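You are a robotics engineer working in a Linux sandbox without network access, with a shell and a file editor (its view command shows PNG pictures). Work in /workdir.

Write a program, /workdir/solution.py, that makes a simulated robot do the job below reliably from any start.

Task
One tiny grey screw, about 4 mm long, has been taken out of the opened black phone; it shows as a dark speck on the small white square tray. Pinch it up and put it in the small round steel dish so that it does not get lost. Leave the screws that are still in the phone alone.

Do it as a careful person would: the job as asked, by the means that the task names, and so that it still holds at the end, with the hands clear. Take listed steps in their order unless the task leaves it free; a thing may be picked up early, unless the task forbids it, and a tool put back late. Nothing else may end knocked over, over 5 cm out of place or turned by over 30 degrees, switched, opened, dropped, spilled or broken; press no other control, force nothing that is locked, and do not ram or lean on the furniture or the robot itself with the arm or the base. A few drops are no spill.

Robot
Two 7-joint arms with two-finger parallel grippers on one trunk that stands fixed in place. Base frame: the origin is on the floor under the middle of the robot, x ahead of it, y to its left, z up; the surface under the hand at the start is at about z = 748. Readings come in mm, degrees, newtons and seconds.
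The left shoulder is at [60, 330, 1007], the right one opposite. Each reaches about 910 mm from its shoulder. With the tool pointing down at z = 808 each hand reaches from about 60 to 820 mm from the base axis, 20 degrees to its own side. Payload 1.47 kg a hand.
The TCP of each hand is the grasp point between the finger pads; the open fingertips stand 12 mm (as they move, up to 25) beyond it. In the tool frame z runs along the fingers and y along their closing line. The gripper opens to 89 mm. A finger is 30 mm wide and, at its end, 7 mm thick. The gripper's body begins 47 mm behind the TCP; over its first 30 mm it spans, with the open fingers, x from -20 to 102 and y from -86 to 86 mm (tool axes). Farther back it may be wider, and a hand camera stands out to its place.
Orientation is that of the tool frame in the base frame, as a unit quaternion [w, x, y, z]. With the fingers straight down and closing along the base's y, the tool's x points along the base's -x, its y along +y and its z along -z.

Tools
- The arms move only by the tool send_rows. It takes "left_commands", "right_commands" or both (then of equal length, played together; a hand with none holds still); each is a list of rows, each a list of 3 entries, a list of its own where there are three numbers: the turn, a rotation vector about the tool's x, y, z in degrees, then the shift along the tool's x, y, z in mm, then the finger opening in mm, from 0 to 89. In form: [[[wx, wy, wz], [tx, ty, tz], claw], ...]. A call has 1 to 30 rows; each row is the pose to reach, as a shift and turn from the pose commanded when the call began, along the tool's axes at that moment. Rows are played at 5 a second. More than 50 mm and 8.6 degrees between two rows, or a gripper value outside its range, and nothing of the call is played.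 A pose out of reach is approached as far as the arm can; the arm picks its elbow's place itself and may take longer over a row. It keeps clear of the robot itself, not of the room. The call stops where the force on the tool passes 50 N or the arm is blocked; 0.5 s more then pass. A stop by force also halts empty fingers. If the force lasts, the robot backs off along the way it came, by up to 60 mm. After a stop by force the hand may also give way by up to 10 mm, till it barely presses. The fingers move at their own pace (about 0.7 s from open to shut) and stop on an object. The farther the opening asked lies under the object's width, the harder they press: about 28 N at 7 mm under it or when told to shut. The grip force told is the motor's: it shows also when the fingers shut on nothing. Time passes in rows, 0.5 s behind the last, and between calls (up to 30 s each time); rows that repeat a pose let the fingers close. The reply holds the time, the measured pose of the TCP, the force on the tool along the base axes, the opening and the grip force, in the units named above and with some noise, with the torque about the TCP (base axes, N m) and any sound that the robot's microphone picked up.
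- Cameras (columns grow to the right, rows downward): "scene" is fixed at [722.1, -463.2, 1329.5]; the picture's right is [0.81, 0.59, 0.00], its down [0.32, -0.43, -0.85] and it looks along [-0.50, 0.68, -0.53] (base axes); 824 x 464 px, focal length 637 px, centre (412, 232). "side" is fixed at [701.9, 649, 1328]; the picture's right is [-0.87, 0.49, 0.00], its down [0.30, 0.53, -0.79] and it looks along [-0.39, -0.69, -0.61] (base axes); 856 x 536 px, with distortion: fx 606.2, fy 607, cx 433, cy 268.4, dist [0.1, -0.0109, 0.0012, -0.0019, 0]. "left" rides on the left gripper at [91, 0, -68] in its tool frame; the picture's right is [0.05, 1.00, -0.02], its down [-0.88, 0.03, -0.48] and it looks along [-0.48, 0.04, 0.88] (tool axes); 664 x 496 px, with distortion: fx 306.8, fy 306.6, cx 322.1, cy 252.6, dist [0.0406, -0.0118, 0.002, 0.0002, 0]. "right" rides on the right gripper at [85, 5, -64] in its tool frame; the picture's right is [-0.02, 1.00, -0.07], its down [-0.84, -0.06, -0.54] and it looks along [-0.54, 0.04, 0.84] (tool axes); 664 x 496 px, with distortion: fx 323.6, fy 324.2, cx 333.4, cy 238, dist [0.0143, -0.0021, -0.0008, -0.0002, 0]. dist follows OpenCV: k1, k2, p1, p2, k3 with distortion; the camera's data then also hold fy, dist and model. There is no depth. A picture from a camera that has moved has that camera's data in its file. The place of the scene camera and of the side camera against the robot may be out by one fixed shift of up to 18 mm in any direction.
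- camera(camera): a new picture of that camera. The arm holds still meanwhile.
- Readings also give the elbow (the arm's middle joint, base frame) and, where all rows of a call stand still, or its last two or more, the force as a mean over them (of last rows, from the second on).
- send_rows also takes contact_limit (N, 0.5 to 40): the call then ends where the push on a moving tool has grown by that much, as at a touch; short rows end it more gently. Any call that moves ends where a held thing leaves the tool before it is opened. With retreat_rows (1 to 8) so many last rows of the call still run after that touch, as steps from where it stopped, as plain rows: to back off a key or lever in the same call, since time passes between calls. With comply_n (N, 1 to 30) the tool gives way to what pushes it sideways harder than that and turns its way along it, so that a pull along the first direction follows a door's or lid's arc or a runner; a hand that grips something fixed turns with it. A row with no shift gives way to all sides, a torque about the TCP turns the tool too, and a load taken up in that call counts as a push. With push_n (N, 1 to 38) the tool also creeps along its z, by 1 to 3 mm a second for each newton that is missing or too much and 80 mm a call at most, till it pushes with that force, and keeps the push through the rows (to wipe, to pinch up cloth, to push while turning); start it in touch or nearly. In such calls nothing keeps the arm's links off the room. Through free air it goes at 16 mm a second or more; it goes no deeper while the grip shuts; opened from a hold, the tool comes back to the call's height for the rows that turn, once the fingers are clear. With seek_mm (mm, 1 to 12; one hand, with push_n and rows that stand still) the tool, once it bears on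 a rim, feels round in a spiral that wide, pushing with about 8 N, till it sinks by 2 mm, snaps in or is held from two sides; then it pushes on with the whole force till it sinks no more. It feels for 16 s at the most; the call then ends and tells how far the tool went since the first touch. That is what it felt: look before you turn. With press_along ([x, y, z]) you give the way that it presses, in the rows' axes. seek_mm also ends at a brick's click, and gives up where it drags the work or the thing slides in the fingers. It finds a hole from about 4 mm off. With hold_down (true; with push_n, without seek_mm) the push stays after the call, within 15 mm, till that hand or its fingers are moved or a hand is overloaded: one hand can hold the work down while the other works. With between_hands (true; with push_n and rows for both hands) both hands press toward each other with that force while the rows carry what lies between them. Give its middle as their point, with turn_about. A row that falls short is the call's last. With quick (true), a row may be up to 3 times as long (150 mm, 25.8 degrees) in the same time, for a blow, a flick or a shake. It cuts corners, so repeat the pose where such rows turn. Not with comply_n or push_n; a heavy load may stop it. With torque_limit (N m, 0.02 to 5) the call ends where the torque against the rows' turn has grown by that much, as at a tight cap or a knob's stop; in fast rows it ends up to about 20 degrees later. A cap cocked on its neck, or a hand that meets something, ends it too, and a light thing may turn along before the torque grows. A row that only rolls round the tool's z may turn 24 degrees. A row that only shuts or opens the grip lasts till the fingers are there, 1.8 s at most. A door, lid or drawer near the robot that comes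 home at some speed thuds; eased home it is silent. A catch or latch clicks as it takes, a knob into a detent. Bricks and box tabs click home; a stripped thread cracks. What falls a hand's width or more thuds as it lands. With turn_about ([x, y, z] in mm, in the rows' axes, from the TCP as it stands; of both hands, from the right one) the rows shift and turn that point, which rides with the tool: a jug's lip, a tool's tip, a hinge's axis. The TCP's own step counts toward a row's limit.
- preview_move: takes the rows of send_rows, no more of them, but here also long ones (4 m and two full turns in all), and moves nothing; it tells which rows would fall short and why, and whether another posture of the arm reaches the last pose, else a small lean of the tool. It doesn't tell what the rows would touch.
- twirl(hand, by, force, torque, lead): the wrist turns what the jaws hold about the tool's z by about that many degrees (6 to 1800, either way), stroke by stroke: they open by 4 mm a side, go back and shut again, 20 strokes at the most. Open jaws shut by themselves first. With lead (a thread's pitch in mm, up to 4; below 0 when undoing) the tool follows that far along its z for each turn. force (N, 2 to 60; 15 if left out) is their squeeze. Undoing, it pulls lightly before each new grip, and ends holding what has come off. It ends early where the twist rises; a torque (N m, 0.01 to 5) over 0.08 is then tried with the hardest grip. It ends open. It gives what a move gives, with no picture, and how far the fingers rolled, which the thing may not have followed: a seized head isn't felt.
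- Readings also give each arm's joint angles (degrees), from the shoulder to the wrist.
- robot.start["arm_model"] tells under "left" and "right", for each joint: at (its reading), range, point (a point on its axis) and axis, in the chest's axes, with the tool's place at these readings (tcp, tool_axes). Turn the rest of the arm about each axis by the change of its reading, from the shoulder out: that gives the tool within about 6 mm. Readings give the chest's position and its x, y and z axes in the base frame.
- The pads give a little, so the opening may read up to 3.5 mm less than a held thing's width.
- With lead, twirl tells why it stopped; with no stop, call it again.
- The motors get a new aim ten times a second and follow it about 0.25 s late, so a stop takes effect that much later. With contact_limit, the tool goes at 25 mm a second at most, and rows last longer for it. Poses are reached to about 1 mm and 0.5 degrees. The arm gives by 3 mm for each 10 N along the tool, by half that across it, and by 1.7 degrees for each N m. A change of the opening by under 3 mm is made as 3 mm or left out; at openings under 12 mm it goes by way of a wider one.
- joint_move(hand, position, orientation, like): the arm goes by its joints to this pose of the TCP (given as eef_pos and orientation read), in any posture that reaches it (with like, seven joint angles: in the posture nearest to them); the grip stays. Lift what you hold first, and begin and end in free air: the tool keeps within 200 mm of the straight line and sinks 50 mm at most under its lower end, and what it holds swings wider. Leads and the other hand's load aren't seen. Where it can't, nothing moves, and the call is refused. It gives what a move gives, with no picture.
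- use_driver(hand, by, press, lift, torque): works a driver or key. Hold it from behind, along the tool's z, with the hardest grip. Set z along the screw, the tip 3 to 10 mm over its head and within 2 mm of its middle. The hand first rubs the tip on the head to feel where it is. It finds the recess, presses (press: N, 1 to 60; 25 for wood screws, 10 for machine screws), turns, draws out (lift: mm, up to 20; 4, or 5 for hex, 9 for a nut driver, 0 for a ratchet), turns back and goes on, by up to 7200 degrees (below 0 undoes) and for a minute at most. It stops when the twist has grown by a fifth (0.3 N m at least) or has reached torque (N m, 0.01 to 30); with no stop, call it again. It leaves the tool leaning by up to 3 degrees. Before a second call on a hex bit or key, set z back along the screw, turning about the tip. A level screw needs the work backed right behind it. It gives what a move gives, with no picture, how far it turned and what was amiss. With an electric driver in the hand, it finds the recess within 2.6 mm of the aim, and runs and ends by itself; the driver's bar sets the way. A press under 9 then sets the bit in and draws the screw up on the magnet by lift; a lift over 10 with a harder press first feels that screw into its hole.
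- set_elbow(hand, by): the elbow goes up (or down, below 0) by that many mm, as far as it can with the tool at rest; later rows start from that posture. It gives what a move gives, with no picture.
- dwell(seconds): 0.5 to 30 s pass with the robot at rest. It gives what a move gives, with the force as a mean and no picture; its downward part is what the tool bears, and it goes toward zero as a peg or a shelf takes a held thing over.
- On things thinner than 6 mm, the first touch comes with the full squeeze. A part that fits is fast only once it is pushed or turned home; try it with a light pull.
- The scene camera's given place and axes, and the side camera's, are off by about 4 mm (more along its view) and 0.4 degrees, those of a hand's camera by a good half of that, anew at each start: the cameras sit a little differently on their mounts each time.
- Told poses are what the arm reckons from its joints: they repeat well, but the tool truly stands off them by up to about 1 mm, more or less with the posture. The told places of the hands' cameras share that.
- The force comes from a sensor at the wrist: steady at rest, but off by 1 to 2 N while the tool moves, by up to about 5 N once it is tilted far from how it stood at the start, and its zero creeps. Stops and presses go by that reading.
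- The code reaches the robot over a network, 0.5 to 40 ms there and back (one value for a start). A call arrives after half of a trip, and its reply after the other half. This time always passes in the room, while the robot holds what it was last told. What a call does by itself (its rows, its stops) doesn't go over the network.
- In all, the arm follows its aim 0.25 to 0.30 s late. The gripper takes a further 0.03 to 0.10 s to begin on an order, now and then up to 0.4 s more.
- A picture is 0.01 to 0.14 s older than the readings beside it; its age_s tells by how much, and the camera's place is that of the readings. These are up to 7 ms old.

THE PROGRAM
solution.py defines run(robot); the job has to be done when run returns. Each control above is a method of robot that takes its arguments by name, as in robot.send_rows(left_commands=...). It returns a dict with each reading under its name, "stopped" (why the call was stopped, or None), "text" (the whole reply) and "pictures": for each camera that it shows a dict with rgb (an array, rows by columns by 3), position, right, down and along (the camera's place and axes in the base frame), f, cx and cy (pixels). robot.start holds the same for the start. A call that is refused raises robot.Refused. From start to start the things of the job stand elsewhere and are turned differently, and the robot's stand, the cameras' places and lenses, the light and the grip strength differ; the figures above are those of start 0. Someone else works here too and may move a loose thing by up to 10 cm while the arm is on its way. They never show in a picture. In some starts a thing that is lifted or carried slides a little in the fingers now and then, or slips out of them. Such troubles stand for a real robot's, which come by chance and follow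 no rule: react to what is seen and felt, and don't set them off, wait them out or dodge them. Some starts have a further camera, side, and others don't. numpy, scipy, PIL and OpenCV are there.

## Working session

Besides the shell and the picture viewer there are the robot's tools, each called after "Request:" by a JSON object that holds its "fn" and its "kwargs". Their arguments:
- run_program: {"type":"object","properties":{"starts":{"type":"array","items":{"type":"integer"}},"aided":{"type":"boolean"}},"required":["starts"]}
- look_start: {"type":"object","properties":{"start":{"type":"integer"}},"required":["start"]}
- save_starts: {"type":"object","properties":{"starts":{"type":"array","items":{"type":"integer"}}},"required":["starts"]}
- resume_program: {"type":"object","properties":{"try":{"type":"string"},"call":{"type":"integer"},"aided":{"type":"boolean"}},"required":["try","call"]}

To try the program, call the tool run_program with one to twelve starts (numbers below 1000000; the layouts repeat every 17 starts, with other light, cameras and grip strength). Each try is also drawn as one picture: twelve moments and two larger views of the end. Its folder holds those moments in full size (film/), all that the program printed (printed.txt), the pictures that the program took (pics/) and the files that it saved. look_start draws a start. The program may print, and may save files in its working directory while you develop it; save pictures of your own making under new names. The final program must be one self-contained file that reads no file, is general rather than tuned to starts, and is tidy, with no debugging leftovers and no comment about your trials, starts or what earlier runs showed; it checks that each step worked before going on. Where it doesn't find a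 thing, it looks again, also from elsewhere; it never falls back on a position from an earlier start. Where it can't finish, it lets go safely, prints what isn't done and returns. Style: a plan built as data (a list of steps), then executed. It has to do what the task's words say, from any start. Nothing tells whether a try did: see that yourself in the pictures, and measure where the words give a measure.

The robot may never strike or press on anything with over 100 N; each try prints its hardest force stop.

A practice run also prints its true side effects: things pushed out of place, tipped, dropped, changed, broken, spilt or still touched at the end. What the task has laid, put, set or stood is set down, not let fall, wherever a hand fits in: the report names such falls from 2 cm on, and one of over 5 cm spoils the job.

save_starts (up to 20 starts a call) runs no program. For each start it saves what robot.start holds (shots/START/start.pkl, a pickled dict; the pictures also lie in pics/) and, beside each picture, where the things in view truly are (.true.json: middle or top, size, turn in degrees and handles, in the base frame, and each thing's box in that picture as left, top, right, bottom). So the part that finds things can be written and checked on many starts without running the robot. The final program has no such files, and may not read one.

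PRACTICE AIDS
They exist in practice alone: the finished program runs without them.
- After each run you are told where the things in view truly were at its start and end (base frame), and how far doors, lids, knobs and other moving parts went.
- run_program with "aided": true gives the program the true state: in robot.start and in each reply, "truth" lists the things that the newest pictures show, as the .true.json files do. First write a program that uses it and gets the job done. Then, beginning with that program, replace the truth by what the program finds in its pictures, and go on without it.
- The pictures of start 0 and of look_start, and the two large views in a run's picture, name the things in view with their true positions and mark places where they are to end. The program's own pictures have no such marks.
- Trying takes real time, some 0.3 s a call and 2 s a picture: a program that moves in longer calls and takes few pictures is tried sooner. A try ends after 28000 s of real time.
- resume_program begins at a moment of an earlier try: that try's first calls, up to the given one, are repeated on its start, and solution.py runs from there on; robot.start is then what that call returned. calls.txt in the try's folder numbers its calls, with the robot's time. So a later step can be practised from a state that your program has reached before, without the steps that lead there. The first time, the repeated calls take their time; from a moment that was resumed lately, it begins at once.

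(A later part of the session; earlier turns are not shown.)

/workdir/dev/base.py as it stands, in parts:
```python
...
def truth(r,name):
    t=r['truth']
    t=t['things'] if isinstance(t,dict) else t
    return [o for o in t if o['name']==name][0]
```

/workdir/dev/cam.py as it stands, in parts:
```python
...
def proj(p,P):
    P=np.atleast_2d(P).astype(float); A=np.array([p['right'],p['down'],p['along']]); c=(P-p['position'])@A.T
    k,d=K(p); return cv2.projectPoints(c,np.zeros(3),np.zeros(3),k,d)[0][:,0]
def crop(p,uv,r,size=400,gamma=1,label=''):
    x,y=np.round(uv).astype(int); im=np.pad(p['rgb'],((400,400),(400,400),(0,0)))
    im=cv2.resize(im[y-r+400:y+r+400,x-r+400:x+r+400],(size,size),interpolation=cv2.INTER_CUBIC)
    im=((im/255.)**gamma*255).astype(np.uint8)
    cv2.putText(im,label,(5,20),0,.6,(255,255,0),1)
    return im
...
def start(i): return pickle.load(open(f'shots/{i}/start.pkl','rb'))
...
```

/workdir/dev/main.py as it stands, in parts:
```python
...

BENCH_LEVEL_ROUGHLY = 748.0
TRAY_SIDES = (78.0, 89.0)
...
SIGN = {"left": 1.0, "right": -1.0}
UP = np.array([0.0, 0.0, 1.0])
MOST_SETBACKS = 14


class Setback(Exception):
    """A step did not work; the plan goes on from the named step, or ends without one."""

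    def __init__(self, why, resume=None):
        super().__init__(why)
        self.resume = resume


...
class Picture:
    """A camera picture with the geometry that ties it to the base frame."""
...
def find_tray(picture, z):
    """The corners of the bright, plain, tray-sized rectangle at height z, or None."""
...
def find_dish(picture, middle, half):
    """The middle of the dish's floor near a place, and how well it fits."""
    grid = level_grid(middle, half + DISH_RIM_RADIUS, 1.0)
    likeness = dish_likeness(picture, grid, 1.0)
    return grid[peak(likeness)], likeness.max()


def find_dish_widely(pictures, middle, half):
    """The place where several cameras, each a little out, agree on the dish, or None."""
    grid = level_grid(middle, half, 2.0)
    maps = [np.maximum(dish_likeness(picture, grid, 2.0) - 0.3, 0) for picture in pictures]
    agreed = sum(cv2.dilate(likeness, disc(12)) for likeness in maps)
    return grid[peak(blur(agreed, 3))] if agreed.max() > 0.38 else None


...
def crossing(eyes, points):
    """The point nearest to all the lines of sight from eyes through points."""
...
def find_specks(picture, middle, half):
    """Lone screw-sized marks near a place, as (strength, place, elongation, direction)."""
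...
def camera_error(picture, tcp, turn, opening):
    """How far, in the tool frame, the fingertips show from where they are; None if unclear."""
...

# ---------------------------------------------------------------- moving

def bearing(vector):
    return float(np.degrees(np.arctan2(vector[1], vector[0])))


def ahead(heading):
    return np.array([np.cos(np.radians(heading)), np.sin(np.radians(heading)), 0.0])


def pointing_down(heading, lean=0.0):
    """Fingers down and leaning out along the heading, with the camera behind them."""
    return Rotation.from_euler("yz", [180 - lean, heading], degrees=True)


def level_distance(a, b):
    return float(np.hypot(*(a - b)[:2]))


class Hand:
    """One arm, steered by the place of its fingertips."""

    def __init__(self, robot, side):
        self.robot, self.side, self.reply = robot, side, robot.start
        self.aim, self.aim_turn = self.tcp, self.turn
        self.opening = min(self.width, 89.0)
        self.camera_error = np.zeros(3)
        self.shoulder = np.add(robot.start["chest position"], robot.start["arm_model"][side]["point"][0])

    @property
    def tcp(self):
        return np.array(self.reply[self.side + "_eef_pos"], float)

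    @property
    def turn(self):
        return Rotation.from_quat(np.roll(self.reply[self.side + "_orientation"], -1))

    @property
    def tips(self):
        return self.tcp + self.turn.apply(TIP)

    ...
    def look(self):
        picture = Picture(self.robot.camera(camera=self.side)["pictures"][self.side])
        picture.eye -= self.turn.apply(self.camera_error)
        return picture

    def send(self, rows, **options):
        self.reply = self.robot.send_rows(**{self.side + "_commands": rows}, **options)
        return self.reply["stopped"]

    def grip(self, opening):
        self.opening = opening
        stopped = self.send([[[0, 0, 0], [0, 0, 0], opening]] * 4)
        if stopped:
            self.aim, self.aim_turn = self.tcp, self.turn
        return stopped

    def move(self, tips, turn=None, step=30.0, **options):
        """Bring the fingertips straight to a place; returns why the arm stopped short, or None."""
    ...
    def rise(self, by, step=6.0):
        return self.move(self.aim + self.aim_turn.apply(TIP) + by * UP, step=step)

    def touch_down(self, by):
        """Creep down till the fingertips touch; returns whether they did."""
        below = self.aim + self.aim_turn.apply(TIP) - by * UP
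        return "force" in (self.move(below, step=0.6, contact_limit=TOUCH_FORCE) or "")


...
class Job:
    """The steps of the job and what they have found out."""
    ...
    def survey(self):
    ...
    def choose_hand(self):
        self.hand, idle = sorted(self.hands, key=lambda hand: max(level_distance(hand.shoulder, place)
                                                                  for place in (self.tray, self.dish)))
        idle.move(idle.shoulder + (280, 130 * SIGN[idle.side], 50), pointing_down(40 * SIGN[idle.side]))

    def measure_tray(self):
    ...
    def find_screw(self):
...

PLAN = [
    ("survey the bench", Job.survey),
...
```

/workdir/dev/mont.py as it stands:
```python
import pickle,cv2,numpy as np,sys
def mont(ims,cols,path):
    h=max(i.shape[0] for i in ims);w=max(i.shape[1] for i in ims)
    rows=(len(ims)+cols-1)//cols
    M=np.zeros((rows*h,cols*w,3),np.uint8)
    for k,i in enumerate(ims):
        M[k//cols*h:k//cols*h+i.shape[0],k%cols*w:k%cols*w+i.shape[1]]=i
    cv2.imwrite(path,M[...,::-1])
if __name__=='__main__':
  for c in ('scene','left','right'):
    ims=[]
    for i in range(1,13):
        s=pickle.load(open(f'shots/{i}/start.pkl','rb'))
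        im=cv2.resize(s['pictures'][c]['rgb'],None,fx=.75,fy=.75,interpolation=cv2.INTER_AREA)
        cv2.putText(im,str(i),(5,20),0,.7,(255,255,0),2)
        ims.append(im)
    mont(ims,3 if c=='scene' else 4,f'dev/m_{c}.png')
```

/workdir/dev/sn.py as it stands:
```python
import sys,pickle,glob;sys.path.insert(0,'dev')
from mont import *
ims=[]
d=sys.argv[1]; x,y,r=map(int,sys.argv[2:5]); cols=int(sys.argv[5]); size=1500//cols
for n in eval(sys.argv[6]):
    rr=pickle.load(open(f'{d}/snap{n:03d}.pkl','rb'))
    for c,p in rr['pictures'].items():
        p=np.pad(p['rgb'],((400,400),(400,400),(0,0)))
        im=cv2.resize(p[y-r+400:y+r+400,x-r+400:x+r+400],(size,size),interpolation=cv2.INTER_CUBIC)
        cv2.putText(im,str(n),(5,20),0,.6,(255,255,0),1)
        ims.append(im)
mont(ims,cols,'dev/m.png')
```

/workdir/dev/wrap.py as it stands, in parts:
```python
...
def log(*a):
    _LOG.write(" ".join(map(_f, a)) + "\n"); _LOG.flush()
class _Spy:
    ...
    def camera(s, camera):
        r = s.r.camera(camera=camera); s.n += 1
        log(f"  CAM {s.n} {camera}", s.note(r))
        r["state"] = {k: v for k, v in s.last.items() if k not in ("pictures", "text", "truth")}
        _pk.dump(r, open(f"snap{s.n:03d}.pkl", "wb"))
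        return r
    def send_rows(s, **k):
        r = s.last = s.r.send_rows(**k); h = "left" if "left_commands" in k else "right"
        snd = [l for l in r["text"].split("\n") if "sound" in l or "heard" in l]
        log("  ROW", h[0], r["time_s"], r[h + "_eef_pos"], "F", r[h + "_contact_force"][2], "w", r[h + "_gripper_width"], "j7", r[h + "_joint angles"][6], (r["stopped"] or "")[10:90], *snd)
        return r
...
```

```bash
cd /workdir && grep -v ROW runs/012_start11/log.txt | cut -c1-150 | sed 's/dish=\[[^]]*\]//' | grep -E "RESULT|CAM [0-9]*[49] |PRINT"
```

```text
  CAM 4 left screw=[399, 18, 749]  tray=[399, 18, 748]
  CAM 9 left screw=[395, 22, 748]t79  tray=[400, 18, 748]
RESULT 0 8 0 elong 1.89 axis 76.02 touch -0.20 0.00 F 8.60 w 1.60 0.00 None
  CAM 14 left screw=[396, 22, 748]t79  tray=[406, 16, 748]
RESULT 1 8 0 elong 1.85 axis 66.51 touch -0.30 -0.20 F 7.90 w 1.60 0.00 None
  CAM 19 left screw=[395, 23, 748]t79  tray=[410, 14, 748]
RESULT 2 5 0 elong 1.83 axis 45.50 touch -0.00 1.00 F 4.90 w 0.00 0.00 None
  CAM 24 left screw=[396, 24, 748]t79  tray=[414, 11, 748]
RESULT 3 5 0 elong 1.96 axis -146.65 touch 1.90 0.90 F 4.00 w 0.00 0.00 None
  CAM 29 left screw=[396, 24, 748]t79  tray=[414, 12, 748]
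RESULT 4 3 0 elong 1.87 axis -145.47 touch 1.90 1.20 F 4.10 w 0.00 0.00 None
  CAM 34 left screw=[396, 25, 748]t79  tray=[415, 11, 748]
RESULT 5 3 0 elong 1.99 axis -146.41 touch 1.80 1.10 F 2.60 w 0.00 0.00 None
  CAM 39 left screw=[396, 25, 748]t79  tray=[415, 11, 748]
RESULT 6 12 0 elong 2.01 axis -149.01 touch 1.80 1.20 F 0.50 w 0.00 0.00 stopped in row 8 (left hand): the force on the tool passed its limit at 50 N 
  CAM 44 left screw=[399, 23, 748]t79  tray=[418, 7, 748]
RESULT 7 12 0 elong 1.85 axis -150.46 touch 1.80 1.30 F 0.60 w 0.00 0.00 stopped in row 8 (left hand): the force on the tool passed its limit at 50 N 
  CAM 49 left screw=[401, 21, 748]t79  tray=[422, 3, 748]
RESULT 8 8 90 elong 2.03 axis -70.45 touch 2.10 1.00 F 8.50 w 0.00 0.00 None
  CAM 54 left screw=[400, 22, 748]t79  tray=[419, 3, 748]
RESULT 9 5 90 elong 2.00 axis -70.48 touch 1.90 1.00 F 5.00 w 0.00 0.00 None
  CAM 59 left screw=[399, 23, 748]t79  tray=[417, 3, 748]
RESULT 10 8 45 elong 1.87 axis -115.70 touch 2.00 0.80 F 9.60 w 0.00 0.00 None
  CAM 64 left screw=[398, 23, 748]t79  tray=[416, 4, 748]
RESULT 11 5 45 elong 1.81 axis -116.85 touch 1.80 1.30 F 5.80 w 0.00 0.00 None
```

```bash
cd /workdir && ls runs/005_start1 runs/004_start4 | head -30; for d in runs/004_start2 runs/004_start4 runs/005_start*; do echo $d; grep -h -E "snap|w [0-4]\." $d/printed.txt | sed -E "s/\('(screw dish|battery tray)'[^)]*\),? ?//g; s/.*-> t/t/" | cut -c1-110 | head -24; done | head -120
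```

```text
runs/004_start4:
calls.txt
film
film.png
pics
printed.txt
snap01.pkl
snap02.pkl
snap03.pkl
snap04.pkl
snap05.pkl
snap06.pkl
snap07.pkl
snap08.pkl
snap09.pkl
snap10.pkl
snap11.pkl
snap12.pkl
snap13.pkl
snap14.pkl
snap15.pkl
snap16.pkl
snap17.pkl
solution.py

runs/005_start1:
calls.txt
film
film.png
pics
runs/004_start2
=== w 2.0
snap 1  [('loose screw', [417.0, 117.0, 758.0], 0, 88.0, [756.0, 760.0]), ]
snap 2  [('loose screw', [417.0, 117.0, 758.0], 0, 88.0, [756.0, 760.0]), ]
t 13.8 [423.4, 116.1, 782.2] F [-0.7, -0.8, 5.3] w 0.0 22.1 
snap 3  []
t 14.6 [423.9, 116.9, 787.2] F [0.1, -0.3, 0.0] w 2.0 0.1 stopped in row 3 (left hand): the held thing left th
snap 4  []
t 16.0 [423.2, 116.8, 882.6] F [-0.1, -0.5, -0.2] w 2.0 0.0 
t 17.3 [423.5, 116.1, 791.8] F [0.0, 0.2, 0.0] w 2.0 0.0 
t 21.9 [423.6, 115.2, 781.9] F [-0.1, -0.1, 0.1] w 2.0 0.1 stopped in row 20 (left hand): the force on the too
=== w 1.5
snap 5  [('loose screw', [419.0, 117.0, 757.0], 79, 43.0, [755.0, 759.0]), ]
snap 6  [('loose screw', [419.0, 117.0, 757.0], 79, 43.0, [755.0, 759.0]), ]
t 35.4 [425.5, 117.2, 782.0] F [0.0, -0.3, 3.1] w 0.0 21.9 
snap 7  []
t 36.3 [424.7, 117.5, 788.7] F [-0.2, 0.1, -0.2] w 0.0 22.2 stopped in row 4 (left hand): the held thing left 
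snap 8  []
t 37.7 [425.5, 117.1, 881.4] F [-0.1, -0.3, -0.4] w 0.0 22.7 
t 39.0 [425.3, 117.5, 792.3] F [0.0, -0.3, 0.0] w 0.0 22.2 
t 43.3 [425.2, 117.1, 782.8] F [-0.1, 0.0, 0.3] w 0.0 22.1 stopped in row 19 (left hand): the force on the too
=== w 1.0
snap 9  [('loose screw', [420.0, 119.0, 757.0], 79, 5.0, [755.0, 759.0]), ]
snap 10  [('loose screw', [420.0, 119.0, 757.0], 79, 5.0, [755.0, 759.0]), ]
t 56.8 [427.0, 118.8, 782.0] F [0.1, 0.3, 4.3] w 0.0 21.4 
runs/004_start4
=== w 2.0
snap 1  [('loose screw', [467.0, -37.0, 745.0], 0, 96.0, [744.0, 747.0]), ]
snap 2  [('loose screw', [467.0, -37.0, 745.0], 0, 96.0, [744.0, 747.0]), ]
t 13.4 [473.0, -37.6, 768.3] F [0.0, 0.0, 0.0] w 2.5 22.8 
snap 3  []
t 15.6 [473.4, -36.9, 787.8] F [0.0, 0.0, -0.1] w 2.5 23.8 
snap 4  []
t 17.0 [473.1, -38.7, 869.1] F [-0.1, 0.1, 0.0] w 2.5 22.9 
t 18.4 [472.2, -36.9, 777.8] F [-0.2, 0.1, 0.0] w 2.5 23.1 
t 22.9 [472.8, -37.2, 768.4] F [-0.2, 0.1, 0.5] w 2.5 23.9 stopped in row 20 (right hand): the force on the to
=== w 1.5
snap 5  [('loose screw', [467.0, -35.0, 745.0], 0, 99.0, [744.0, 747.0]), ]
snap 6  [('loose screw', [467.0, -35.0, 745.0], 0, 99.0, [744.0, 747.0]), ]
t 36.8 [473.3, -34.7, 768.4] F [-0.2, 0.0, 0.2] w 2.5 23.4 
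snap 7  []
t 39.0 [473.2, -35.2, 788.1] F [-0.1, 0.0, 0.0] w 2.5 23.7 
snap 8  []
t 40.4 [473.3, -35.2, 868.2] F [-0.2, 0.0, 0.1] w 2.5 23.3 
t 41.8 [473.5, -34.1, 778.2] F [-0.1, 0.0, 0.3] w 2.5 23.0 
t 46.3 [472.8, -34.6, 768.2] F [0.0, 0.0, 0.4] w 2.5 23.9 stopped in row 20 (right hand): the force on the too
=== w 1.0
snap 9  [('loose screw', [467.0, -34.0, 745.0], 0, 116.0, [744.0, 747.0]), ]
snap 10  [('loose screw', [467.0, -34.0, 745.0], 0, 116.0, [744.0, 747.0]), ]
t 61.0 [472.9, -34.1, 768.3] F [-0.3, 0.1, 0.1] w 2.5 23.2 
runs/005_start1
snap 1  [('loose screw', [359.0, -59.0, 760.0], 0, 96.0, [758.0, 762.0]), ]
t 12.1 [364.8, -58.6, 783.8] F [-0.2, -0.1, 0.0] w 2.4 24.3 
t 13.5 [364.5, -59.0, 791.3] F [0.0, 0.0, -0.2] w 2.4 24.4 
snap 2  []
t 17.6 [364.8, -58.5, 783.4] F [-0.1, 0.0, -0.1] w 2.4 24.6 stopped in row 17 (right hand): the force on the t
snap 1  [('loose screw', [359.0, -59.0, 760.0], 0, 100.0, [758.0, 762.0]), ]
t 35.5 [364.9, -59.1, 784.2] F [0.3, 0.0, 0.3] w 2.4 24.1 
t 36.9 [364.7, -58.8, 792.0] F [0.4, 0.4, -0.1] w 2.4 23.5 
snap 2  [('loose screw', [359.0, -58.0, 768.0], 2, 101.0, [766.0, 770.0]), ]
t 40.8 [365.1, -59.3, 784.1] F [0.5, 0.1, 0.5] w 2.4 24.1 stopped in row 16 (left hand): the force on the tool
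runs/005_start19
snap 1  [('loose screw', [417.0, 117.0, 758.0], 0, 88.0, [756.0, 760.0]), ]
t 11.7 [423.0, 117.1, 781.4] F [-0.1, -0.2, 0.2] w 2.4 24.8 
t 13.0 [422.8, 117.4, 789.2] F [0.1, 0.0, 0.0] w 2.4 24.4 
snap 2  [('loose screw', [417.0, 117.0, 766.0], 1, 88.0, [764.0, 768.0]), ]
t 17.0 [422.9, 117.1, 781.3] F [0.0, -0.1, 0.3] w 2.4 24.5 stopped in row 17 (right hand): the force on the to
snap 1  [('loose screw', [417.0, 118.0, 758.0], 0, 88.0, [756.0, 760.0]), ]
t 34.1 [422.9, 118.1, 781.2] F [-0.2, 0.2, 0.0] w 2.4 24.3 
t 35.4 [423.0, 117.8, 789.5] F [-0.2, 0.3, -0.5] w 2.4 24.2 
snap 2  [('loose screw', [417.0, 118.0, 766.0], 6, 87.0, [764.0, 768.0]), ]
t 39.1 [423.1, 118.1, 781.0] F [0.1, 0.2, 0.0] w 2.4 24.5 stopped in row 16 (left hand): the force on the tool
runs/005_start2
snap 1  [('loose screw', [417.0, 117.0, 758.0], 0, 88.0, [756.0, 760.0]), ]
t 11.2 [423.1, 117.7, 781.9] F [-0.3, 0.1, 0.3] w 2.4 24.3 
t 12.6 [423.2, 117.6, 790.1] F [-0.4, 0.3, 0.0] w 2.4 23.9 
snap 2  [('loose screw', [417.0, 117.0, 766.0], 11, 88.0, [764.0, 768.0]), ]
t 16.8 [423.2, 117.4, 781.8] F [0.0, 0.8, 1.0] w 2.4 24.9 stopped in row 18 (right hand): the force on the too
snap 1  [('loose screw', [418.0, 116.0, 758.0], 0, 87.0, [756.0, 760.0]), ]
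t 33.9 [424.2, 115.3, 781.3] F [0.0, -0.1, -0.1] w 2.4 24.0 
t 35.2 [424.3, 115.5, 789.1] F [0.1, -0.3, -0.1] w 2.4 24.0 
snap 2  [('loose screw', [418.0, 116.0, 766.0], 2, 87.0, [764.0, 768.0]), ]
t 39.2 [423.8, 115.7, 781.2] F [0.2, -0.2, 0.1] w 2.4 24.5 stopped in row 17 (left hand): the force on the too
runs/005_start21
snap 1  [('loose screw', [467.0, -37.0, 745.0], 0, 96.0, [744.0, 747.0]), ]
t 11.7 [473.3, -36.8, 769.0] F [0.1, 0.0, 0.0] w 2.4 23.9 
t 13.1 [473.2, -37.0, 777.4] F [0.0, 0.0, -0.4] w 2.4 23.9 
snap 2  [('loose screw', [467.0, -36.0, 754.0], 4, 112.0, [752.0, 756.0]), ]
t 16.7 [473.1, -36.8, 768.8] F [0.1, 0.1, 0.0] w 2.4 24.5 stopped in row 16 (right hand): the force on the too
snap 1  [('loose screw', [467.0, -38.0, 745.0], 0, 112.0, [744.0, 747.0]), ]
t 34.6 [473.5, -38.1, 768.8] F [0.2, -0.2, 0.2] w 2.4 24.6 
t 36.0 [473.1, -37.7, 776.3] F [0.0, -0.2, 0.3] w 2.4 24.3 
snap 2  [('loose screw', [467.0, -37.0, 753.0], 0, 112.0, [751.0, 755.0]), ]
t 39.7 [473.2, -37.9, 768.7] F [0.0, -0.3, 0.4] w 2.4 24.3 stopped in row 16 (left hand): the force on the too
runs/005_start4
snap 1  [('loose screw', [467.0, -37.0, 745.0], 0, 96.0, [744.0, 747.0]), ]
t 12.5 [472.5, -37.4, 769.1] F [0.0, 0.2, -0.1] w 2.5 23.3 
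t 13.8 [473.2, -37.1, 776.7] F [0.0, 0.0, -0.1] w 2.5 23.4 
snap 2  [('loose screw', [467.0, -37.0, 753.0], 3, 97.0, [751.0, 755.0]), ]
t 17.9 [472.5, -37.2, 768.9] F [-0.1, 0.2, 0.3] w 2.5 23.7 stopped in row 18 (right hand): the force on the to
snap 1  [('loose screw', [467.0, -36.0, 745.0], 0, 97.0, [744.0, 747.0]), ]
t 35.7 [473.0, -35.8, 769.4] F [-0.2, 0.2, 0.8] w 2.5 22.9 
t 37.1 [473.1, -35.4, 776.9] F [0.0, 0.1, 0.4] w 2.5 22.9 
snap 2  [('loose screw', [468.0, -36.0, 753.0], 5, 110.0, [751.0, 755.0]), ]
t 41.3 [472.7, -36.3, 768.8] F [0.1, 0.2, 0.4] w 2.5 23.1 stopped in row 18 (left hand): the force on the tool
runs/005_start8
snap 1  [('loose screw', [422.0, 196.0, 759.0], 0, 96.0, [757.0, 761.0]), ]
t 11.3 [427.5, 196.2, 782.6] F [0.0, -0.1, 0.2] w 2.5 24.6 
t 12.7 [427.5, 196.2, 790.8] F [-0.2, 0.0, -0.1] w 2.5 24.4 
snap 2  [('loose screw', [421.0, 196.0, 767.0], 4, 98.0, [766.0, 769.0]), ]
t 16.4 [427.6, 195.8, 782.1] F [-0.2, 0.1, 0.2] w 2.5 23.7 stopped in row 16 (right hand): the force on the to
snap 1  [('loose screw', [421.0, 195.0, 759.0], 0, 98.0, [757.0, 761.0]), ]
t 34.0 [427.6, 194.6, 782.1] F [-0.1, 0.0, 0.3] w 2.5 24.4 
t 35.3 [427.6, 194.9, 789.6] F [0.0, -0.1, 0.2] w 2.5 23.9 
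snap 2  [('loose screw', [421.0, 195.0, 767.0], 11, 109.0, [765.0, 769.0]), ]
t 39.3 [427.5, 194.7, 781.7] F [-0.1, -0.2, 0.5] w 2.5 24.5 stopped in row 17 (left hand): the force on the to
```

```bash
cd /workdir && grep -n -B8 -A3 -E " w 3\.[3-9]" runs/00[2345]*/printed.txt | sed -E "s/\('(screw dish|battery tray)'[^)]*\),? ?//g; s/(go|rows).*-> t/t/" | cut -c1-150 | head -24; python - <<'EOF'
import sys,pickle;sys.path.insert(0,'dev')
from cam import *; from mont import *
ims=[]
for i in (0,1,2):
    p=start(i)['pictures']['left']; s=start(i)
    tcp=np.array(s['left_eef_pos'])
    for sy in (1,-1):
        ims.append(crop(p,proj(p,tcp+[0,sy*46,-8])[0],45,500,.5))
mont(ims,3,'dev/m.png')
EOF
```

```text
runs/004_start4/printed.txt-49-t 73.2 [472.8, -34.5, 788.0] F [0.0, 0.0, 0.1] w 14.1 0.1 
runs/004_start4/printed.txt-50-=== w 0
runs/004_start4/printed.txt-51-t 76.0 [511.7, -35.7, 789.0] F [0.0, 0.0, 0.1] w 14.1 0.0 
runs/004_start4/printed.txt-52-snap 13  [('loose screw', [469.0, -34.0, 745.0], 0, 113.0, [744.0, 747.0]), ]
runs/004_start4/printed.txt-53-t 77.2 [475.2, -34.2, 777.6] F [0.1, 0.1, -0.1] w 14.1 0.1 
runs/004_start4/printed.txt-54-t 81.2 [475.6, -34.1, 768.8] F [-0.3, 0.1, 0.2] w 14.1 0.1 stopped in row 17 (right hand): the force on the tool change
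runs/004_start4/printed.txt-55-snap 14  [('loose screw', [469.0, -34.0, 745.0], 0, 113.0, [744.0, 747.0]), ]
runs/004_start4/printed.txt-56-t 82.2 [475.8, -34.0, 768.7] F [0.0, 0.2, 2.2] w 14.1 0.1 
runs/004_start4/printed.txt:57:t 83.9 [475.5, -33.7, 768.3] F [0.2, -0.1, 2.1] w 3.6 24.2 
runs/004_start4/printed.txt-58-snap 15  []
runs/004_start4/printed.txt:59:t 86.1 [475.0, -34.0, 788.1] F [-0.2, 0.1, -0.1] w 3.6 23.9 
runs/004_start4/printed.txt-60-snap 16  []
runs/004_start4/printed.txt:61:t 87.5 [476.3, -33.7, 868.6] F [0.0, 0.2, 0.0] w 3.6 24.4 
runs/004_start4/printed.txt:62:t 88.8 [474.4, -34.6, 778.3] F [0.0, 0.2, 0.1] w 3.6 23.7 
runs/004_start4/printed.txt:63:t 93.2 [476.2, -33.9, 768.4] F [0.1, 0.0, 0.4] w 3.6 24.4 stopped in row 19 (right hand): the force on the tool changed
runs/004_start4/printed.txt-64-t 94.8 [476.4, -33.8, 768.8] F [0.2, 0.3, 1.2] w 14.1 0.0 
runs/004_start4/printed.txt-65-t 96.3 [474.8, -33.2, 787.6] F [-0.1, 0.0, 0.0] w 14.1 0.0 
runs/004_start4/printed.txt-66-t 97.5 [513.0, -36.2, 788.9] F [-0.1, 0.1, 0.0] w 14.1 0.1 
```

View /workdir/dev/m.png

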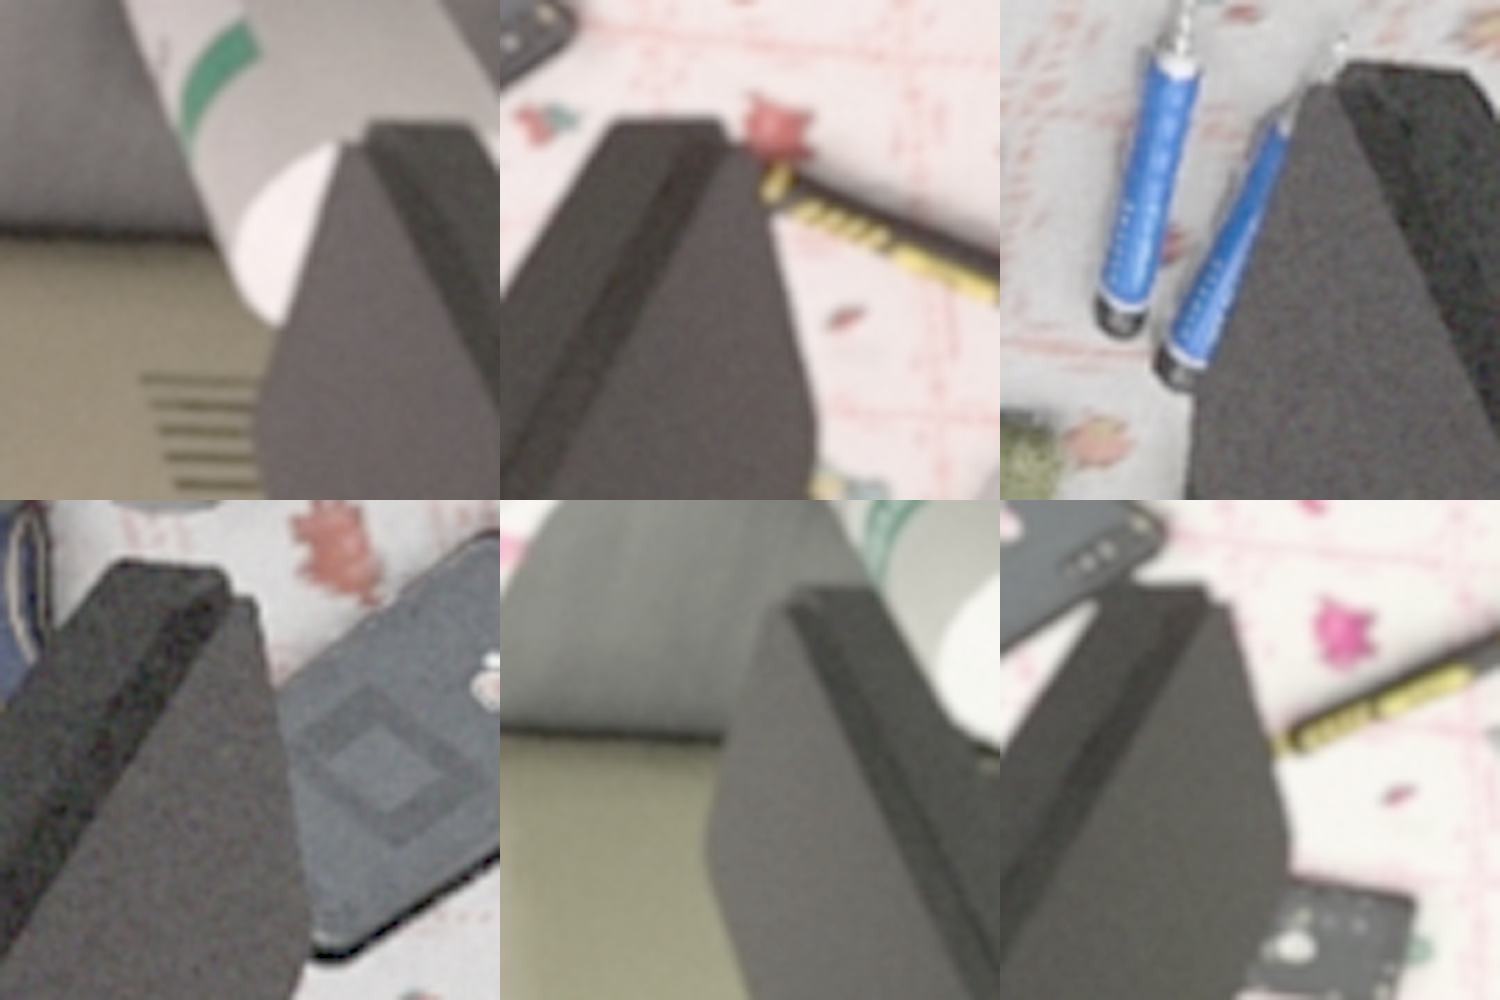

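```bash
cd /workdir && cat > dev/expB.py <<'EOF'

def _cov(s):
    e, d = s[2], np.radians(s[3])
    R = np.array([[np.cos(d), -np.sin(d)], [np.sin(d), np.cos(d)]])
    return R @ np.diag([e, 1 / e]) @ R.T
def _run(robot):
    rng = np.random.default_rng(1)
    job = Job(robot)
    job.survey(); job.choose_hand(); job.measure_tray(); job.find_screw()
    hand = job.hand
    h0 = job.heading
    hand.move(job.screw + 4 * ahead(h0) + 7 * UP); hand.touch_down(16)
    level = hand.tips[2]
    hand.camera_error += np.array([75, 0, -93]) / 93 * (job.tray[2] - level)
    job.tray[2] = level; job.screw[2] = level + 1.2
    hand.grip(0); hand.rise(10)
    spot = job.tray + (0, 110, 0)
    hand.move(spot + 8 * UP); hand.touch_down(16); log("bench", hand.tips[2] - level); level = spot[2] = hand.tips[2]; hand.rise(8)
    job.screw[2] = level + 1.2
    for trial, (push, rel) in enumerate([(p, r) for p in (10, 20, 4, 30) for r in (90, 0, 45)] * 2):
        if hand.holds_screw:
            place = spot + np.r_[rng.uniform(-6, 6, 2), 4]
            hand.move(place + 10 * UP, pointing_down(h0 + SIGN[hand.side] * rng.uniform(0, 160), 8))
            hand.move(place)
            hand.grip(8); hand.rise(20)
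            job.screw[:2] = place[:2]
        hand.opening = 14
        covs = []; places = []
        for h in (h0, h0 + 90 * SIGN[hand.side]):
            hand.move(job.screw + 45 * ahead(h) + 18 * UP, pointing_down(h))
            robot.truth.pop("loose screw", None)
            pic = hand.look()
            if "loose screw" not in robot.truth: log("LOST"); return
            job.screw[:2] = robot.truth["loose screw"]["centre"][:2]
            s = (find_specks(pic, job.screw, 5) or [(0, job.screw.copy(), 1, 0)])[0]
            covs.append(_cov(s)); log("S", h, *s)
        w, v = np.linalg.eigh(covs[0] + covs[1])
        axis = bearing(v[:, 1]) + rel
        h = h0 + SIGN[hand.side] * ((SIGN[hand.side] * (axis - h0)) % 180)
        hand.move(job.screw + 2 * ahead(h) + 18 * UP, pointing_down(h))
        hand.move(job.screw + 2 * ahead(h) + 4 * UP, pointing_down(h))
        hand.touch_down(12)
        z = hand.tips[2]
        still = lambda o: [[0,0,0],[0,0,0],o]
        st = hand.send([still(14)] * 6 + [still(0)] * 4, push_n=push); hand.opening = 0
        hand.aim, hand.aim_turn = hand.tcp, hand.turn
        w1 = hand.width; z1 = hand.tips[2]; f1 = hand.reply[hand.side + "_contact_force"][2]
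        hand.rise(15)
        log("RESULT", trial, push, rel, "elong", np.sqrt(w[1] / w[0]), "axis", axis, "touch", z - level, z1 - level, "F", f1, "w", w1, hand.width, st)
        if not hand.holds_screw:
            hand.rise(10)
            hand.grip(14)
EOF
cat dev/main.py dev/wrap.py dev/expB.py > solution.py
```

```text
(no output)
```

Request:
{"fn": "run_program", "kwargs": {"starts": [11], "aided": true}}

```text
start 11: the program ran to its end; ended at 564 s after 300 calls; force stops 9, the hardest at 70 N; side effects: plate screw is still touched; picture: runs/013_start11/film.png
truly, at the start (base frame, mm): screw dish middle [585.0, 14.0, 754.0], turned -133.0 degrees; long brush middle [643.0, 136.0, 753.0], turned -22.0 degrees; bottle cap middle [568.0, 448.0, 883.0], turned 129.0 degrees; blue cross screwdriver middle [670.0, 233.0, 754.0], turned -179.0 degrees; orange screwdriver middle [665.0, 178.0, 753.0], turned 162.0 degrees; blue star screwdriver middle [679.0, 197.0, 754.0], turned 178.0 degrees; battery tray middle [399.0, 18.0, 748.0], turned 88.0 degrees; distilled water bottle middle [568.0, 448.0, 816.0], turned 129.0 degrees; swivel cap middle [731.0, 234.0, 754.0], turned to -0.0 degrees (shut 0.0, open 360.0); swivel cap middle [740.0, 195.0, 754.0], turned to 0.0 degrees (shut 0.0, open 360.0); wrist strap middle [607.0, -245.0, 756.0], its own corners [[679.0, -260.0, 755.0], [680.0, -240.0, 755.0], [680.0, -240.0, 753.0], [679.0, -260.0, 753.0]], 54% lying open; wrist strap middle [619.0, -224.0, 754.0], its own corners [[680.0, -253.0, 750.0], [687.0, -233.0, 750.0], [687.0, -233.0, 749.0], [680.0, -253.0, 749.0]], 61% lying open; back cover middle [643.0, -127.0, 752.0], turned -143.0 degrees; key tag middle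 [626.0, -253.0, 749.0], turned to -0.3 degrees (shut -85.0, open 85.0); black screwdriver middle [751.0, 3.0, 755.0], turned -120.0 degrees; swivel cap middle [787.0, 65.0, 755.0], turned to 0.0 degrees (shut 0.0, open 360.0)
truly, at the end (base frame, mm): loose screw middle [397.0, 123.0, 751.0], turned -23.0 degrees; screw dish middle [585.0, 14.0, 754.0], turned -133.0 degrees; battery tray middle [400.0, 18.0, 748.0], turned 88.0 degrees; long brush middle [643.0, 136.0, 753.0], turned -22.0 degrees; orange screwdriver middle [665.0, 178.0, 753.0], turned 162.0 degrees; blue star screwdriver middle [679.0, 197.0, 754.0], turned 178.0 degrees; blue cross screwdriver middle [670.0, 233.0, 754.0], turned -179.0 degrees; swivel cap middle [740.0, 195.0, 754.0], turned to 0.0 degrees (shut 0.0, open 360.0); swivel cap middle [731.0, 234.0, 754.0], turned to -0.0 degrees (shut 0.0, open 360.0); back cover middle [643.0, -127.0, 752.0], turned -143.0 degrees; distilled water bottle middle [568.0, 448.0, 816.0], turned 129.0 degrees; black screwdriver middle [751.0, 3.0, 755.0], turned -120.0 degrees; bottle cap middle [568.0, 448.0, 883.0], turned 129.0 degrees; phone middle [571.0, -549.0, 787.0], turned -156.0 degrees; phone middle [580.0, -543.0, 788.0], turned -156.0 degrees; phone middle [585.0, -535.0, 787.0], turned -156.0 degrees
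truly, parts that move: swivel cap turns from 0 (shut) to 360 (open) degrees: -0 at the start, -0 to -0 on the way, -0 at the end; swivel cap turns from 0 (shut) to 360 (open) degrees: 0 at the start, 0 to 0 on the way, 0 at the end; key tag turns from -85 (shut) to 85 (open) degrees: -0.3 at the start, -0.3 to -0.3 on the way, -0.3 at the end; swivel cap turns from 0 (shut) to 360 (open) degrees: 0 at the start, 0 to 0 on the way, 0 at the end; swivel cap turns from 0 (shut) to 360 (open) degrees: 0 at the start, 0 to 0 on the way, 0 at the end
```

```bash
cd /workdir && grep -v ROW runs/013_start11/log.txt | cut -c1-150 | sed 's/dish=\[[^]]*\]//' | grep -E "RESULT|LOST|bench|PRINT"; python dev/sn.py runs/013_start11 335 190 30 8 'range(6,22)'
```

```text
bench -1.20
RESULT 0 10 90 elong 1.08 axis 243.57 touch 0.30 -0.30 F 10.70 w 3.60 3.60 None
RESULT 1 10 0 elong 2.13 axis 68.63 touch 0.60 -0.40 F 9.00 w 2.00 2.00 None
RESULT 2 10 45 elong 1.69 axis 121.36 touch 0.30 -0.50 F 8.10 w 2.40 2.40 None
RESULT 3 20 90 elong 2.31 axis 162.21 touch 0.40 -0.30 F 19.40 w 2.80 2.80 None
RESULT 4 20 0 elong 1.31 axis -159.20 touch 0.30 1.20 F 20.30 w 0.00 0.00 None
RESULT 5 20 45 elong 1.65 axis -96.67 touch 0.20 1.10 F 20.10 w 0.00 0.00 None
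RESULT 6 4 90 elong 1.09 axis 139.50 touch 0.20 1.60 F 1.30 w 0.00 0.00 stopped in row 9 (left hand): the held thing left the tool; the commanded pose
RESULT 7 4 0 elong 2.37 axis -136.94 touch 0.20 0.10 F -0.50 w 5.60 0.00 stopped in row 7 (left hand): the force on the tool passed its limit at 50 N 
RESULT 8 4 45 elong 1.86 axis 218.89 touch 0.30 1.50 F 4.00 w 0.00 0.00 None
RESULT 9 30 90 elong 1.62 axis -84.86 touch 0.40 0.40 F 1.10 w 14.00 0.00 stopped in row 5 (left hand): the force on the tool passed its limit at 50 N
RESULT 10 30 0 elong 1.19 axis -168.65 touch 0.20 1.60 F 3.40 w 0.00 0.00 stopped in row 7 (left hand): the force on the tool passed its limit at 63 N
RESULT 11 30 45 elong 1.21 axis -107.68 touch 0.40 0.40 F -0.50 w 14.40 0.00 stopped in row 6 (left hand): the force on the tool passed its limit at 7
RESULT 12 10 90 elong 1.61 axis -81.62 touch 0.40 2.80 F 0.40 w 0.00 0.00 stopped in row 9 (left hand): the force on the tool passed its limit at 65 N
RESULT 13 10 0 elong 1.27 axis -170.29 touch 0.30 -0.10 F 11.20 w 1.60 0.00 None
RESULT 14 10 45 elong 2.10 axis -96.53 touch 0.30 1.20 F 11.00 w 0.00 0.00 None
RESULT 15 20 90 elong 1.87 axis 150.86 touch 0.40 -0.50 F 20.50 w 2.40 2.40 None
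RESULT 16 20 0 elong 1.14 axis 159.26 touch 0.40 1.00 F 18.20 w 0.00 0.00 None
RESULT 17 20 45 elong 1.84 axis 122.50 touch 0.20 1.50 F 3.30 w 0.00 0.00 stopped in row 7 (left hand): the force on the tool passed its limit at 50 N
RESULT 18 4 90 elong 2.17 axis 165.90 touch 0.50 -0.20 F 8.00 w 3.60 3.60 None
RESULT 19 4 0 elong 2.28 axis -176.88 touch 0.40 -0.40 F 3.40 w 2.00 2.00 None
RESULT 20 4 45 elong 1.14 axis -109.96 touch 0.30 -0.50 F 3.30 w 1.20 1.20 None
RESULT 21 30 90 elong 2.08 axis 153.14 touch 0.20 2.40 F 5.00 w 0.00 0.00 stopped in row 7 (left hand): the force on the tool passed its limit at 55 N
RESULT 22 30 0 elong 2.03 axis -166.20 touch 0.20 0.30 F 1.40 w 14.00 0.00 stopped in row 5 (left hand): the force on the tool passed its limit at 56 
RESULT 23 30 45 elong 1.09 axis 156.90 touch 0.20 -0.20 F 29.90 w 4.80 1.20 None
```

View /workdir/dev/m.png

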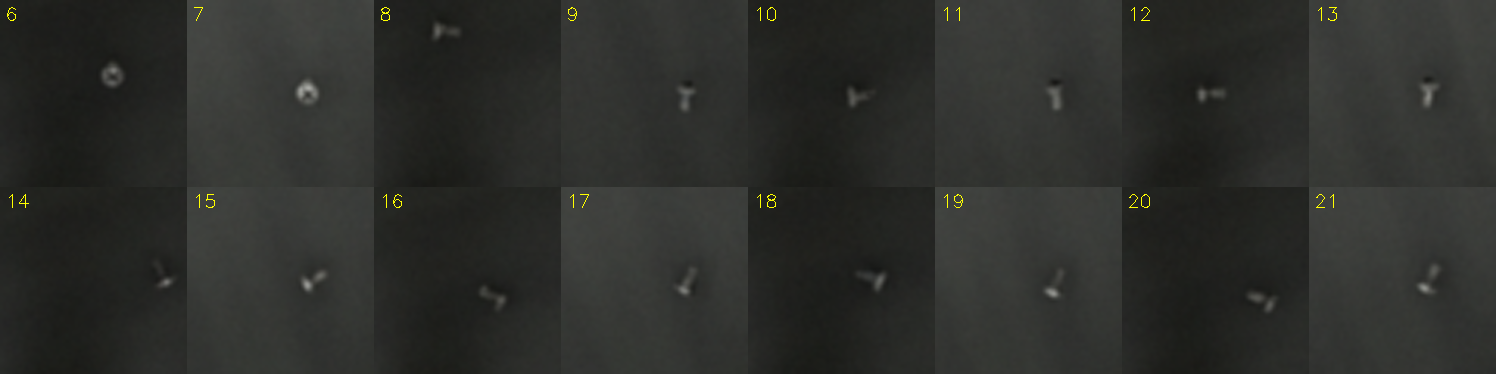

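```bash
cd /workdir && cp dev/main.py dev/main_v1.py && python - <<'EOF'
s=open('dev/main.py').read()
head,rest=s.split("# ---------------------------------------------------------------- moving")
a=head.index("BENCH_LEVEL_ROUGHLY = "); b=head.index("class Setback")
head=head[:a]+'''BENCH_ROUGHLY = np.array([550.0, 0.0, 748.0])   # the middle of what the arms can reach
TRAY_SIDES = (78.0, 89.0)
DISH_RIM_RADIUS, DISH_FLOOR_RADIUS, DISH_DEPTH = 26.3, 20.0, 11.0
DISH_FLOOR_OVER_TRAY = 2.5
DISH_FIT, DISH_FIT_ROUND_FINGERS = 0.56, 0.4
SCREW_MIDDLE = 2.0                  # its height over what it rests on
SCREW_WIDTHS = (0.8, 5.0)           # the openings that mean it is in the fingers
SPECK_STRENGTH = 0.07

TIP = np.array([0.0, 0.0, 25.0])    # the nearly shut fingertips, in the tool frame
FINGER_HALF_WIDTH, FINGER_THICKNESS = 15.0, 7.0
PINCH_OPENING, RELEASE_OPENING = 14.0, 8.0
PINCH_OFFSET = 4.0                  # from the middle of the pads toward the camera
TOUCH_FORCE, BUMP_FORCE = 2.0, 8.0
CARRY_HEIGHT, CLEAR_HEIGHT = 32.0, 120.0
UPRIGHT_REACH, REACH_PER_DEGREE = 680.0, 4.2
MOST_LEAN_CAMERA_BELOW, MOST_LEAN = 24.0, 45.0
SIGN = {"left": 1.0, "right": -1.0}
UP = np.array([0.0, 0.0, 1.0])
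MOST_SETBACKS = 14


'''+head[b:]
rest='''# ---------------------------------------------------------------- moving

def bearing(vector):
    return float(np.degrees(np.arctan2(vector[1], vector[0])))


def ahead(heading):
    return np.array([np.cos(np.radians(heading)), np.sin(np.radians(heading)), 0.0])


def level_distance(a, b):
    return float(np.hypot(*(a - b)[:2]))


def pointing_down(heading, lean):
    """Fingers down and leaning out along the heading, with the camera behind them."""
    return Rotation.from_euler("yz", [180 - lean, heading], degrees=True)


def tips_from_tcp(turn):
    """From the TCP to the middle of the fingertips, at the height of their lowest edge."""
    return turn.apply(TIP) - FINGER_HALF_WIDTH * abs(turn.as_matrix()[2, 0]) * UP


class Hand:
    """One arm, steered by the place of its fingertips and their attitude (heading, lean)."""

    def __init__(self, robot, side):
        self.robot, self.side, self.reply = robot, side, robot.start
        self.aim, self.aim_turn = self.tcp, self.turn
        self.attitude = np.array([bearing(self.turn.apply([-1, 0, 0])), 0.0])
        self.opening = min(self.width, 89.0)
        self.camera_error = np.zeros(3)
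        self.shoulder = np.add(robot.start["chest position"], robot.start["arm_model"][side]["point"][0])

    @property
    def tcp(self):
        return np.array(self.reply[self.side + "_eef_pos"], float)

    @property
    def turn(self):
        return Rotation.from_quat(np.roll(self.reply[self.side + "_orientation"], -1))

    @property
    def tips(self):
        return self.tcp + tips_from_tcp(self.turn)

    @property
    def aimed_tips(self):
        return self.aim + tips_from_tcp(self.aim_turn)

    @property
    def width(self):
        return self.reply[self.side + "_gripper_width"]

    @property
    def holds_screw(self):
        return self.opening == 0 and SCREW_WIDTHS[0] < self.width < SCREW_WIDTHS[1]

    def easy_heading(self, place):
        """A heading that keeps the wrist off its stop over this place."""
        return bearing(place - self.shoulder) + 25 * SIGN[self.side]

    def easy_attitude(self, place):
        """Upright where the arm reaches; farther out leaning, at last with the camera on top."""
        lean = np.clip((level_distance(place, self.shoulder) - UPRIGHT_REACH) / REACH_PER_DEGREE, 0, MOST_LEAN)
        if lean <= MOST_LEAN_CAMERA_BELOW:
            return self.easy_heading(place), lean
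        return bearing(place - self.shoulder) + 180 * SIGN[self.side], -lean

    def look(self):
        picture = Picture(self.robot.camera(camera=self.side)["pictures"][self.side])
        picture.eye -= self.turn.apply(self.camera_error)
        return picture

    def send(self, poses, **options):
        """Pass through poses (TCP, turn, opening); returns why the arm stopped short, or None."""
        back = self.aim_turn.inv()
        rows = [[(back * turn).as_rotvec(degrees=True).tolist(), back.apply(tcp - self.aim).tolist(), opening]
                for tcp, turn, opening in poses]
        self.reply = self.robot.send_rows(**{self.side + "_commands": rows}, **options)
        self.aim, self.aim_turn, self.opening = poses[-1]
        stopped = self.reply["stopped"] or ("out of reach" if np.linalg.norm(self.tcp - self.aim) > 4 else None)
        if stopped or "push_n" in options:
            self.aim, self.aim_turn = self.tcp, self.turn
        return stopped

    def grip(self, opening):
        return self.send([(self.aim, self.aim_turn, opening)] * 4)

    def try_move(self, tips, attitude=None, step=30.0, **options):
        """Bring the fingertips straight to a place; returns why the arm stopped short, or None."""
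        first = np.r_[self.aimed_tips, self.attitude]
        last = np.r_[tips, self.attitude if attitude is None else attitude]
        count = int(max(np.linalg.norm((last - first)[:3]) / step, np.linalg.norm((last - first)[3:]) / 6)) + 1
        for leg in np.array_split(np.linspace(first, last, count + 1)[1:], count // 28 + 1):
            turns = [pointing_down(*point[3:]) for point in leg]
            poses = [(point[:3] - tips_from_tcp(turn), turn, self.opening) for point, turn in zip(leg, turns)]
            stopped = self.send(poses + poses[-1:] * 2, **options)
            self.attitude = leg[np.argmin([(turn.inv() * self.aim_turn).magnitude() for turn in turns]), 3:]
            if stopped:
                return stopped
        return None

    def move(self, tips, attitude=None, **options):
        """A move that has to arrive, with the screw if that was held."""
        held = self.holds_screw
        stopped = self.try_move(tips, attitude, **options)
        if held and not self.holds_screw:
            raise Setback("the screw left the fingers", "find the screw")
        if stopped:
            raise Setback(f"the {self.side} arm did not arrive ({stopped})")

    def rise(self, by, step=6.0):
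        self.try_move(self.aimed_tips + by * UP, step=step)

    def touch_down(self, by):
        """Creep down till the fingertips touch; returns whether they did."""
        return "force" in (self.try_move(self.aimed_tips - by * UP, step=0.6, contact_limit=TOUCH_FORCE) or "")


# ---------------------------------------------------------------- the job

class Job:
    """The steps of the job and what they have found out."""

    def __init__(self, robot):
        self.robot = robot
        self.hands = [Hand(robot, side) for side in SIGN]
        self.hand = None
        self.tray = self.dish = self.screw = self.heading = None

    def look_round(self):
        return [Picture(self.robot.camera(camera=name)["pictures"][name]) for name in self.robot.start["pictures"]]

    def survey(self):
        pictures = [Picture(data) for data in self.robot.start["pictures"].values()]
        sightings = [find_tray(p, BENCH_ROUGHLY[2]) for p in pictures]
        self.tray = np.median([corners.mean(axis=0) for corners in sightings if corners is not None], axis=0)
        self.dish = find_dish_widely(pictures, BENCH_ROUGHLY + DISH_FLOOR_OVER_TRAY * UP, 450)
        log("survey", self.tray, self.dish)

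    def choose_hand(self):
        self.hand, idle = sorted(self.hands, key=lambda hand: max(level_distance(hand.shoulder, self.tray) + 100,
                                                                  level_distance(hand.shoulder, self.dish)))
        idle.move(idle.shoulder + (280, 130 * SIGN[idle.side], 50), (40 * SIGN[idle.side], 0))

    def measure_tray(self):
        hand = self.hand
        hand.opening = PINCH_OPENING
        self.heading = hand.easy_heading(self.tray)
        eyes, middles = [], []
        for sideways in (0, 80, -80):
            hand.try_move(self.tray + 30 * ahead(self.heading) + sideways * ahead(self.heading + 90) + CLEAR_HEIGHT * UP, (self.heading, 0))
            picture = hand.look()
            corners = find_tray(picture, self.tray[2])
            if corners is None:
                raise Setback("no tray")
            eyes.append(picture.eye)
            middles.append(corners.mean(axis=0))
            self.tray = middles[-1]
        log("middles", *middles)
        hand.move(crossing(eyes, middles) + 25 * UP - 5 * ahead(self.heading))
        picture = hand.look()
        error = camera_error(picture, hand.tcp, hand.turn, hand.width)
        if error is None:
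            raise Setback("no cal", "measure the tray")
        hand.camera_error += error
        self.tray = crossing(eyes, middles) - hand.turn.apply(error)
        log("tray", self.tray, error)
        self.screw = self.tray + SCREW_MIDDLE * UP

    def find_screw(self):
        hand = self.hand
        hand.opening = PINCH_OPENING
        half = 26
        for _ in range(4):
            hand.move(self.screw + 45 * ahead(self.heading) + 18 * UP, (self.heading, 0))
            specks = find_specks(hand.look(), self.screw, half)
            log("specks", *[x for s in specks[:3] for x in s])
            if not specks or specks[0][0] < SPECK_STRENGTH:
                raise Setback("no screw", "measure the tray")
            moved = level_distance(specks[0][1], self.screw)
            self.screw = specks[0][1]
            if moved < 3:
                return

    def pinch(self):
        hand = self.hand
        over = self.screw + PINCH_OFFSET * ahead(self.heading) + 8 * UP
        hand.move(over, step=15)
        specks = find_specks(hand.look(), self.screw, 5)
        log("above", *[x for s in specks[:3] for x in (s[0], hand.turn.inv().apply(s[1] - hand.tips))])
        if not hand.touch_down(16):
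            raise Setback("no touch", "find the screw")
        log("touch", hand.tips, over)
        specks = find_specks(hand.look(), self.screw, 5)
        log("between", *[x for s in specks[:3] for x in (s[0], hand.turn.inv().apply(s[1] - hand.tips))])
        level = hand.tips[2]
        hand.grip(0)
        if not hand.holds_screw:
            hand.rise(20)
            raise Setback("the pinch missed", "find the screw")
        hand.camera_error += np.array([0.8, 0, -1]) * (self.tray[2] - level)
        self.tray[2] = level
        hand.move(hand.aimed_tips + CARRY_HEIGHT * UP, step=6)

    def carry(self):
        hand = self.hand
        for _ in range(6):
            self.dish[2] = self.tray[2] + DISH_FLOOR_OVER_TRAY
            hand.move(self.dish + CARRY_HEIGHT * UP, hand.easy_attitude(self.dish), step=20)
            place, fit = find_dish(hand.look(), self.dish, 110)
            log("dish", place, fit)
            if fit < DISH_FIT:
                place = find_dish_widely(self.look_round(), self.dish, 200)
                log("wide", place)
                if place is not None:
                    self.dish = place
                continue
            moved = level_distance(place, self.dish)
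            self.dish = place
            if moved < 3:
                return
        raise Setback("no dish")

    def lower(self):
        hand = self.hand
        hand.move(self.dish + 16 * UP, step=4)
        touched = hand.touch_down(24)
        place, fit = find_dish(hand.look(), self.dish, 10)
        log("lowered", touched, hand.tips, place, fit)
        if not hand.holds_screw:
            raise Setback("slipped")
        if fit < DISH_FIT_ROUND_FINGERS or level_distance(place, hand.tips) > 8:
            hand.rise(CARRY_HEIGHT)
            raise Setback("dish gone", "carry it over the dish")

    def let_go(self):
        hand = self.hand
        hand.rise(1.5)
        hand.grip(RELEASE_OPENING)
        hand.move(self.dish + CARRY_HEIGHT * UP, step=6)

    def check(self):
        hand = self.hand
        log("in dish", *[x for s in find_specks(hand.look(), self.dish, 20)[:2] for x in s])

    def withdraw(self):
        self.hand.rise(80, step=30)


'''+rest[rest.index("PLAN = ["):]
open('dev/main.py','w').write(head+rest)
EOF
sed -i 's/^MOST_SETBACKS = 14/MOST_SETBACKS = 4/' dev/main.py; cat dev/main.py dev/wrap.py > solution.py
```

```text
(no output)
```

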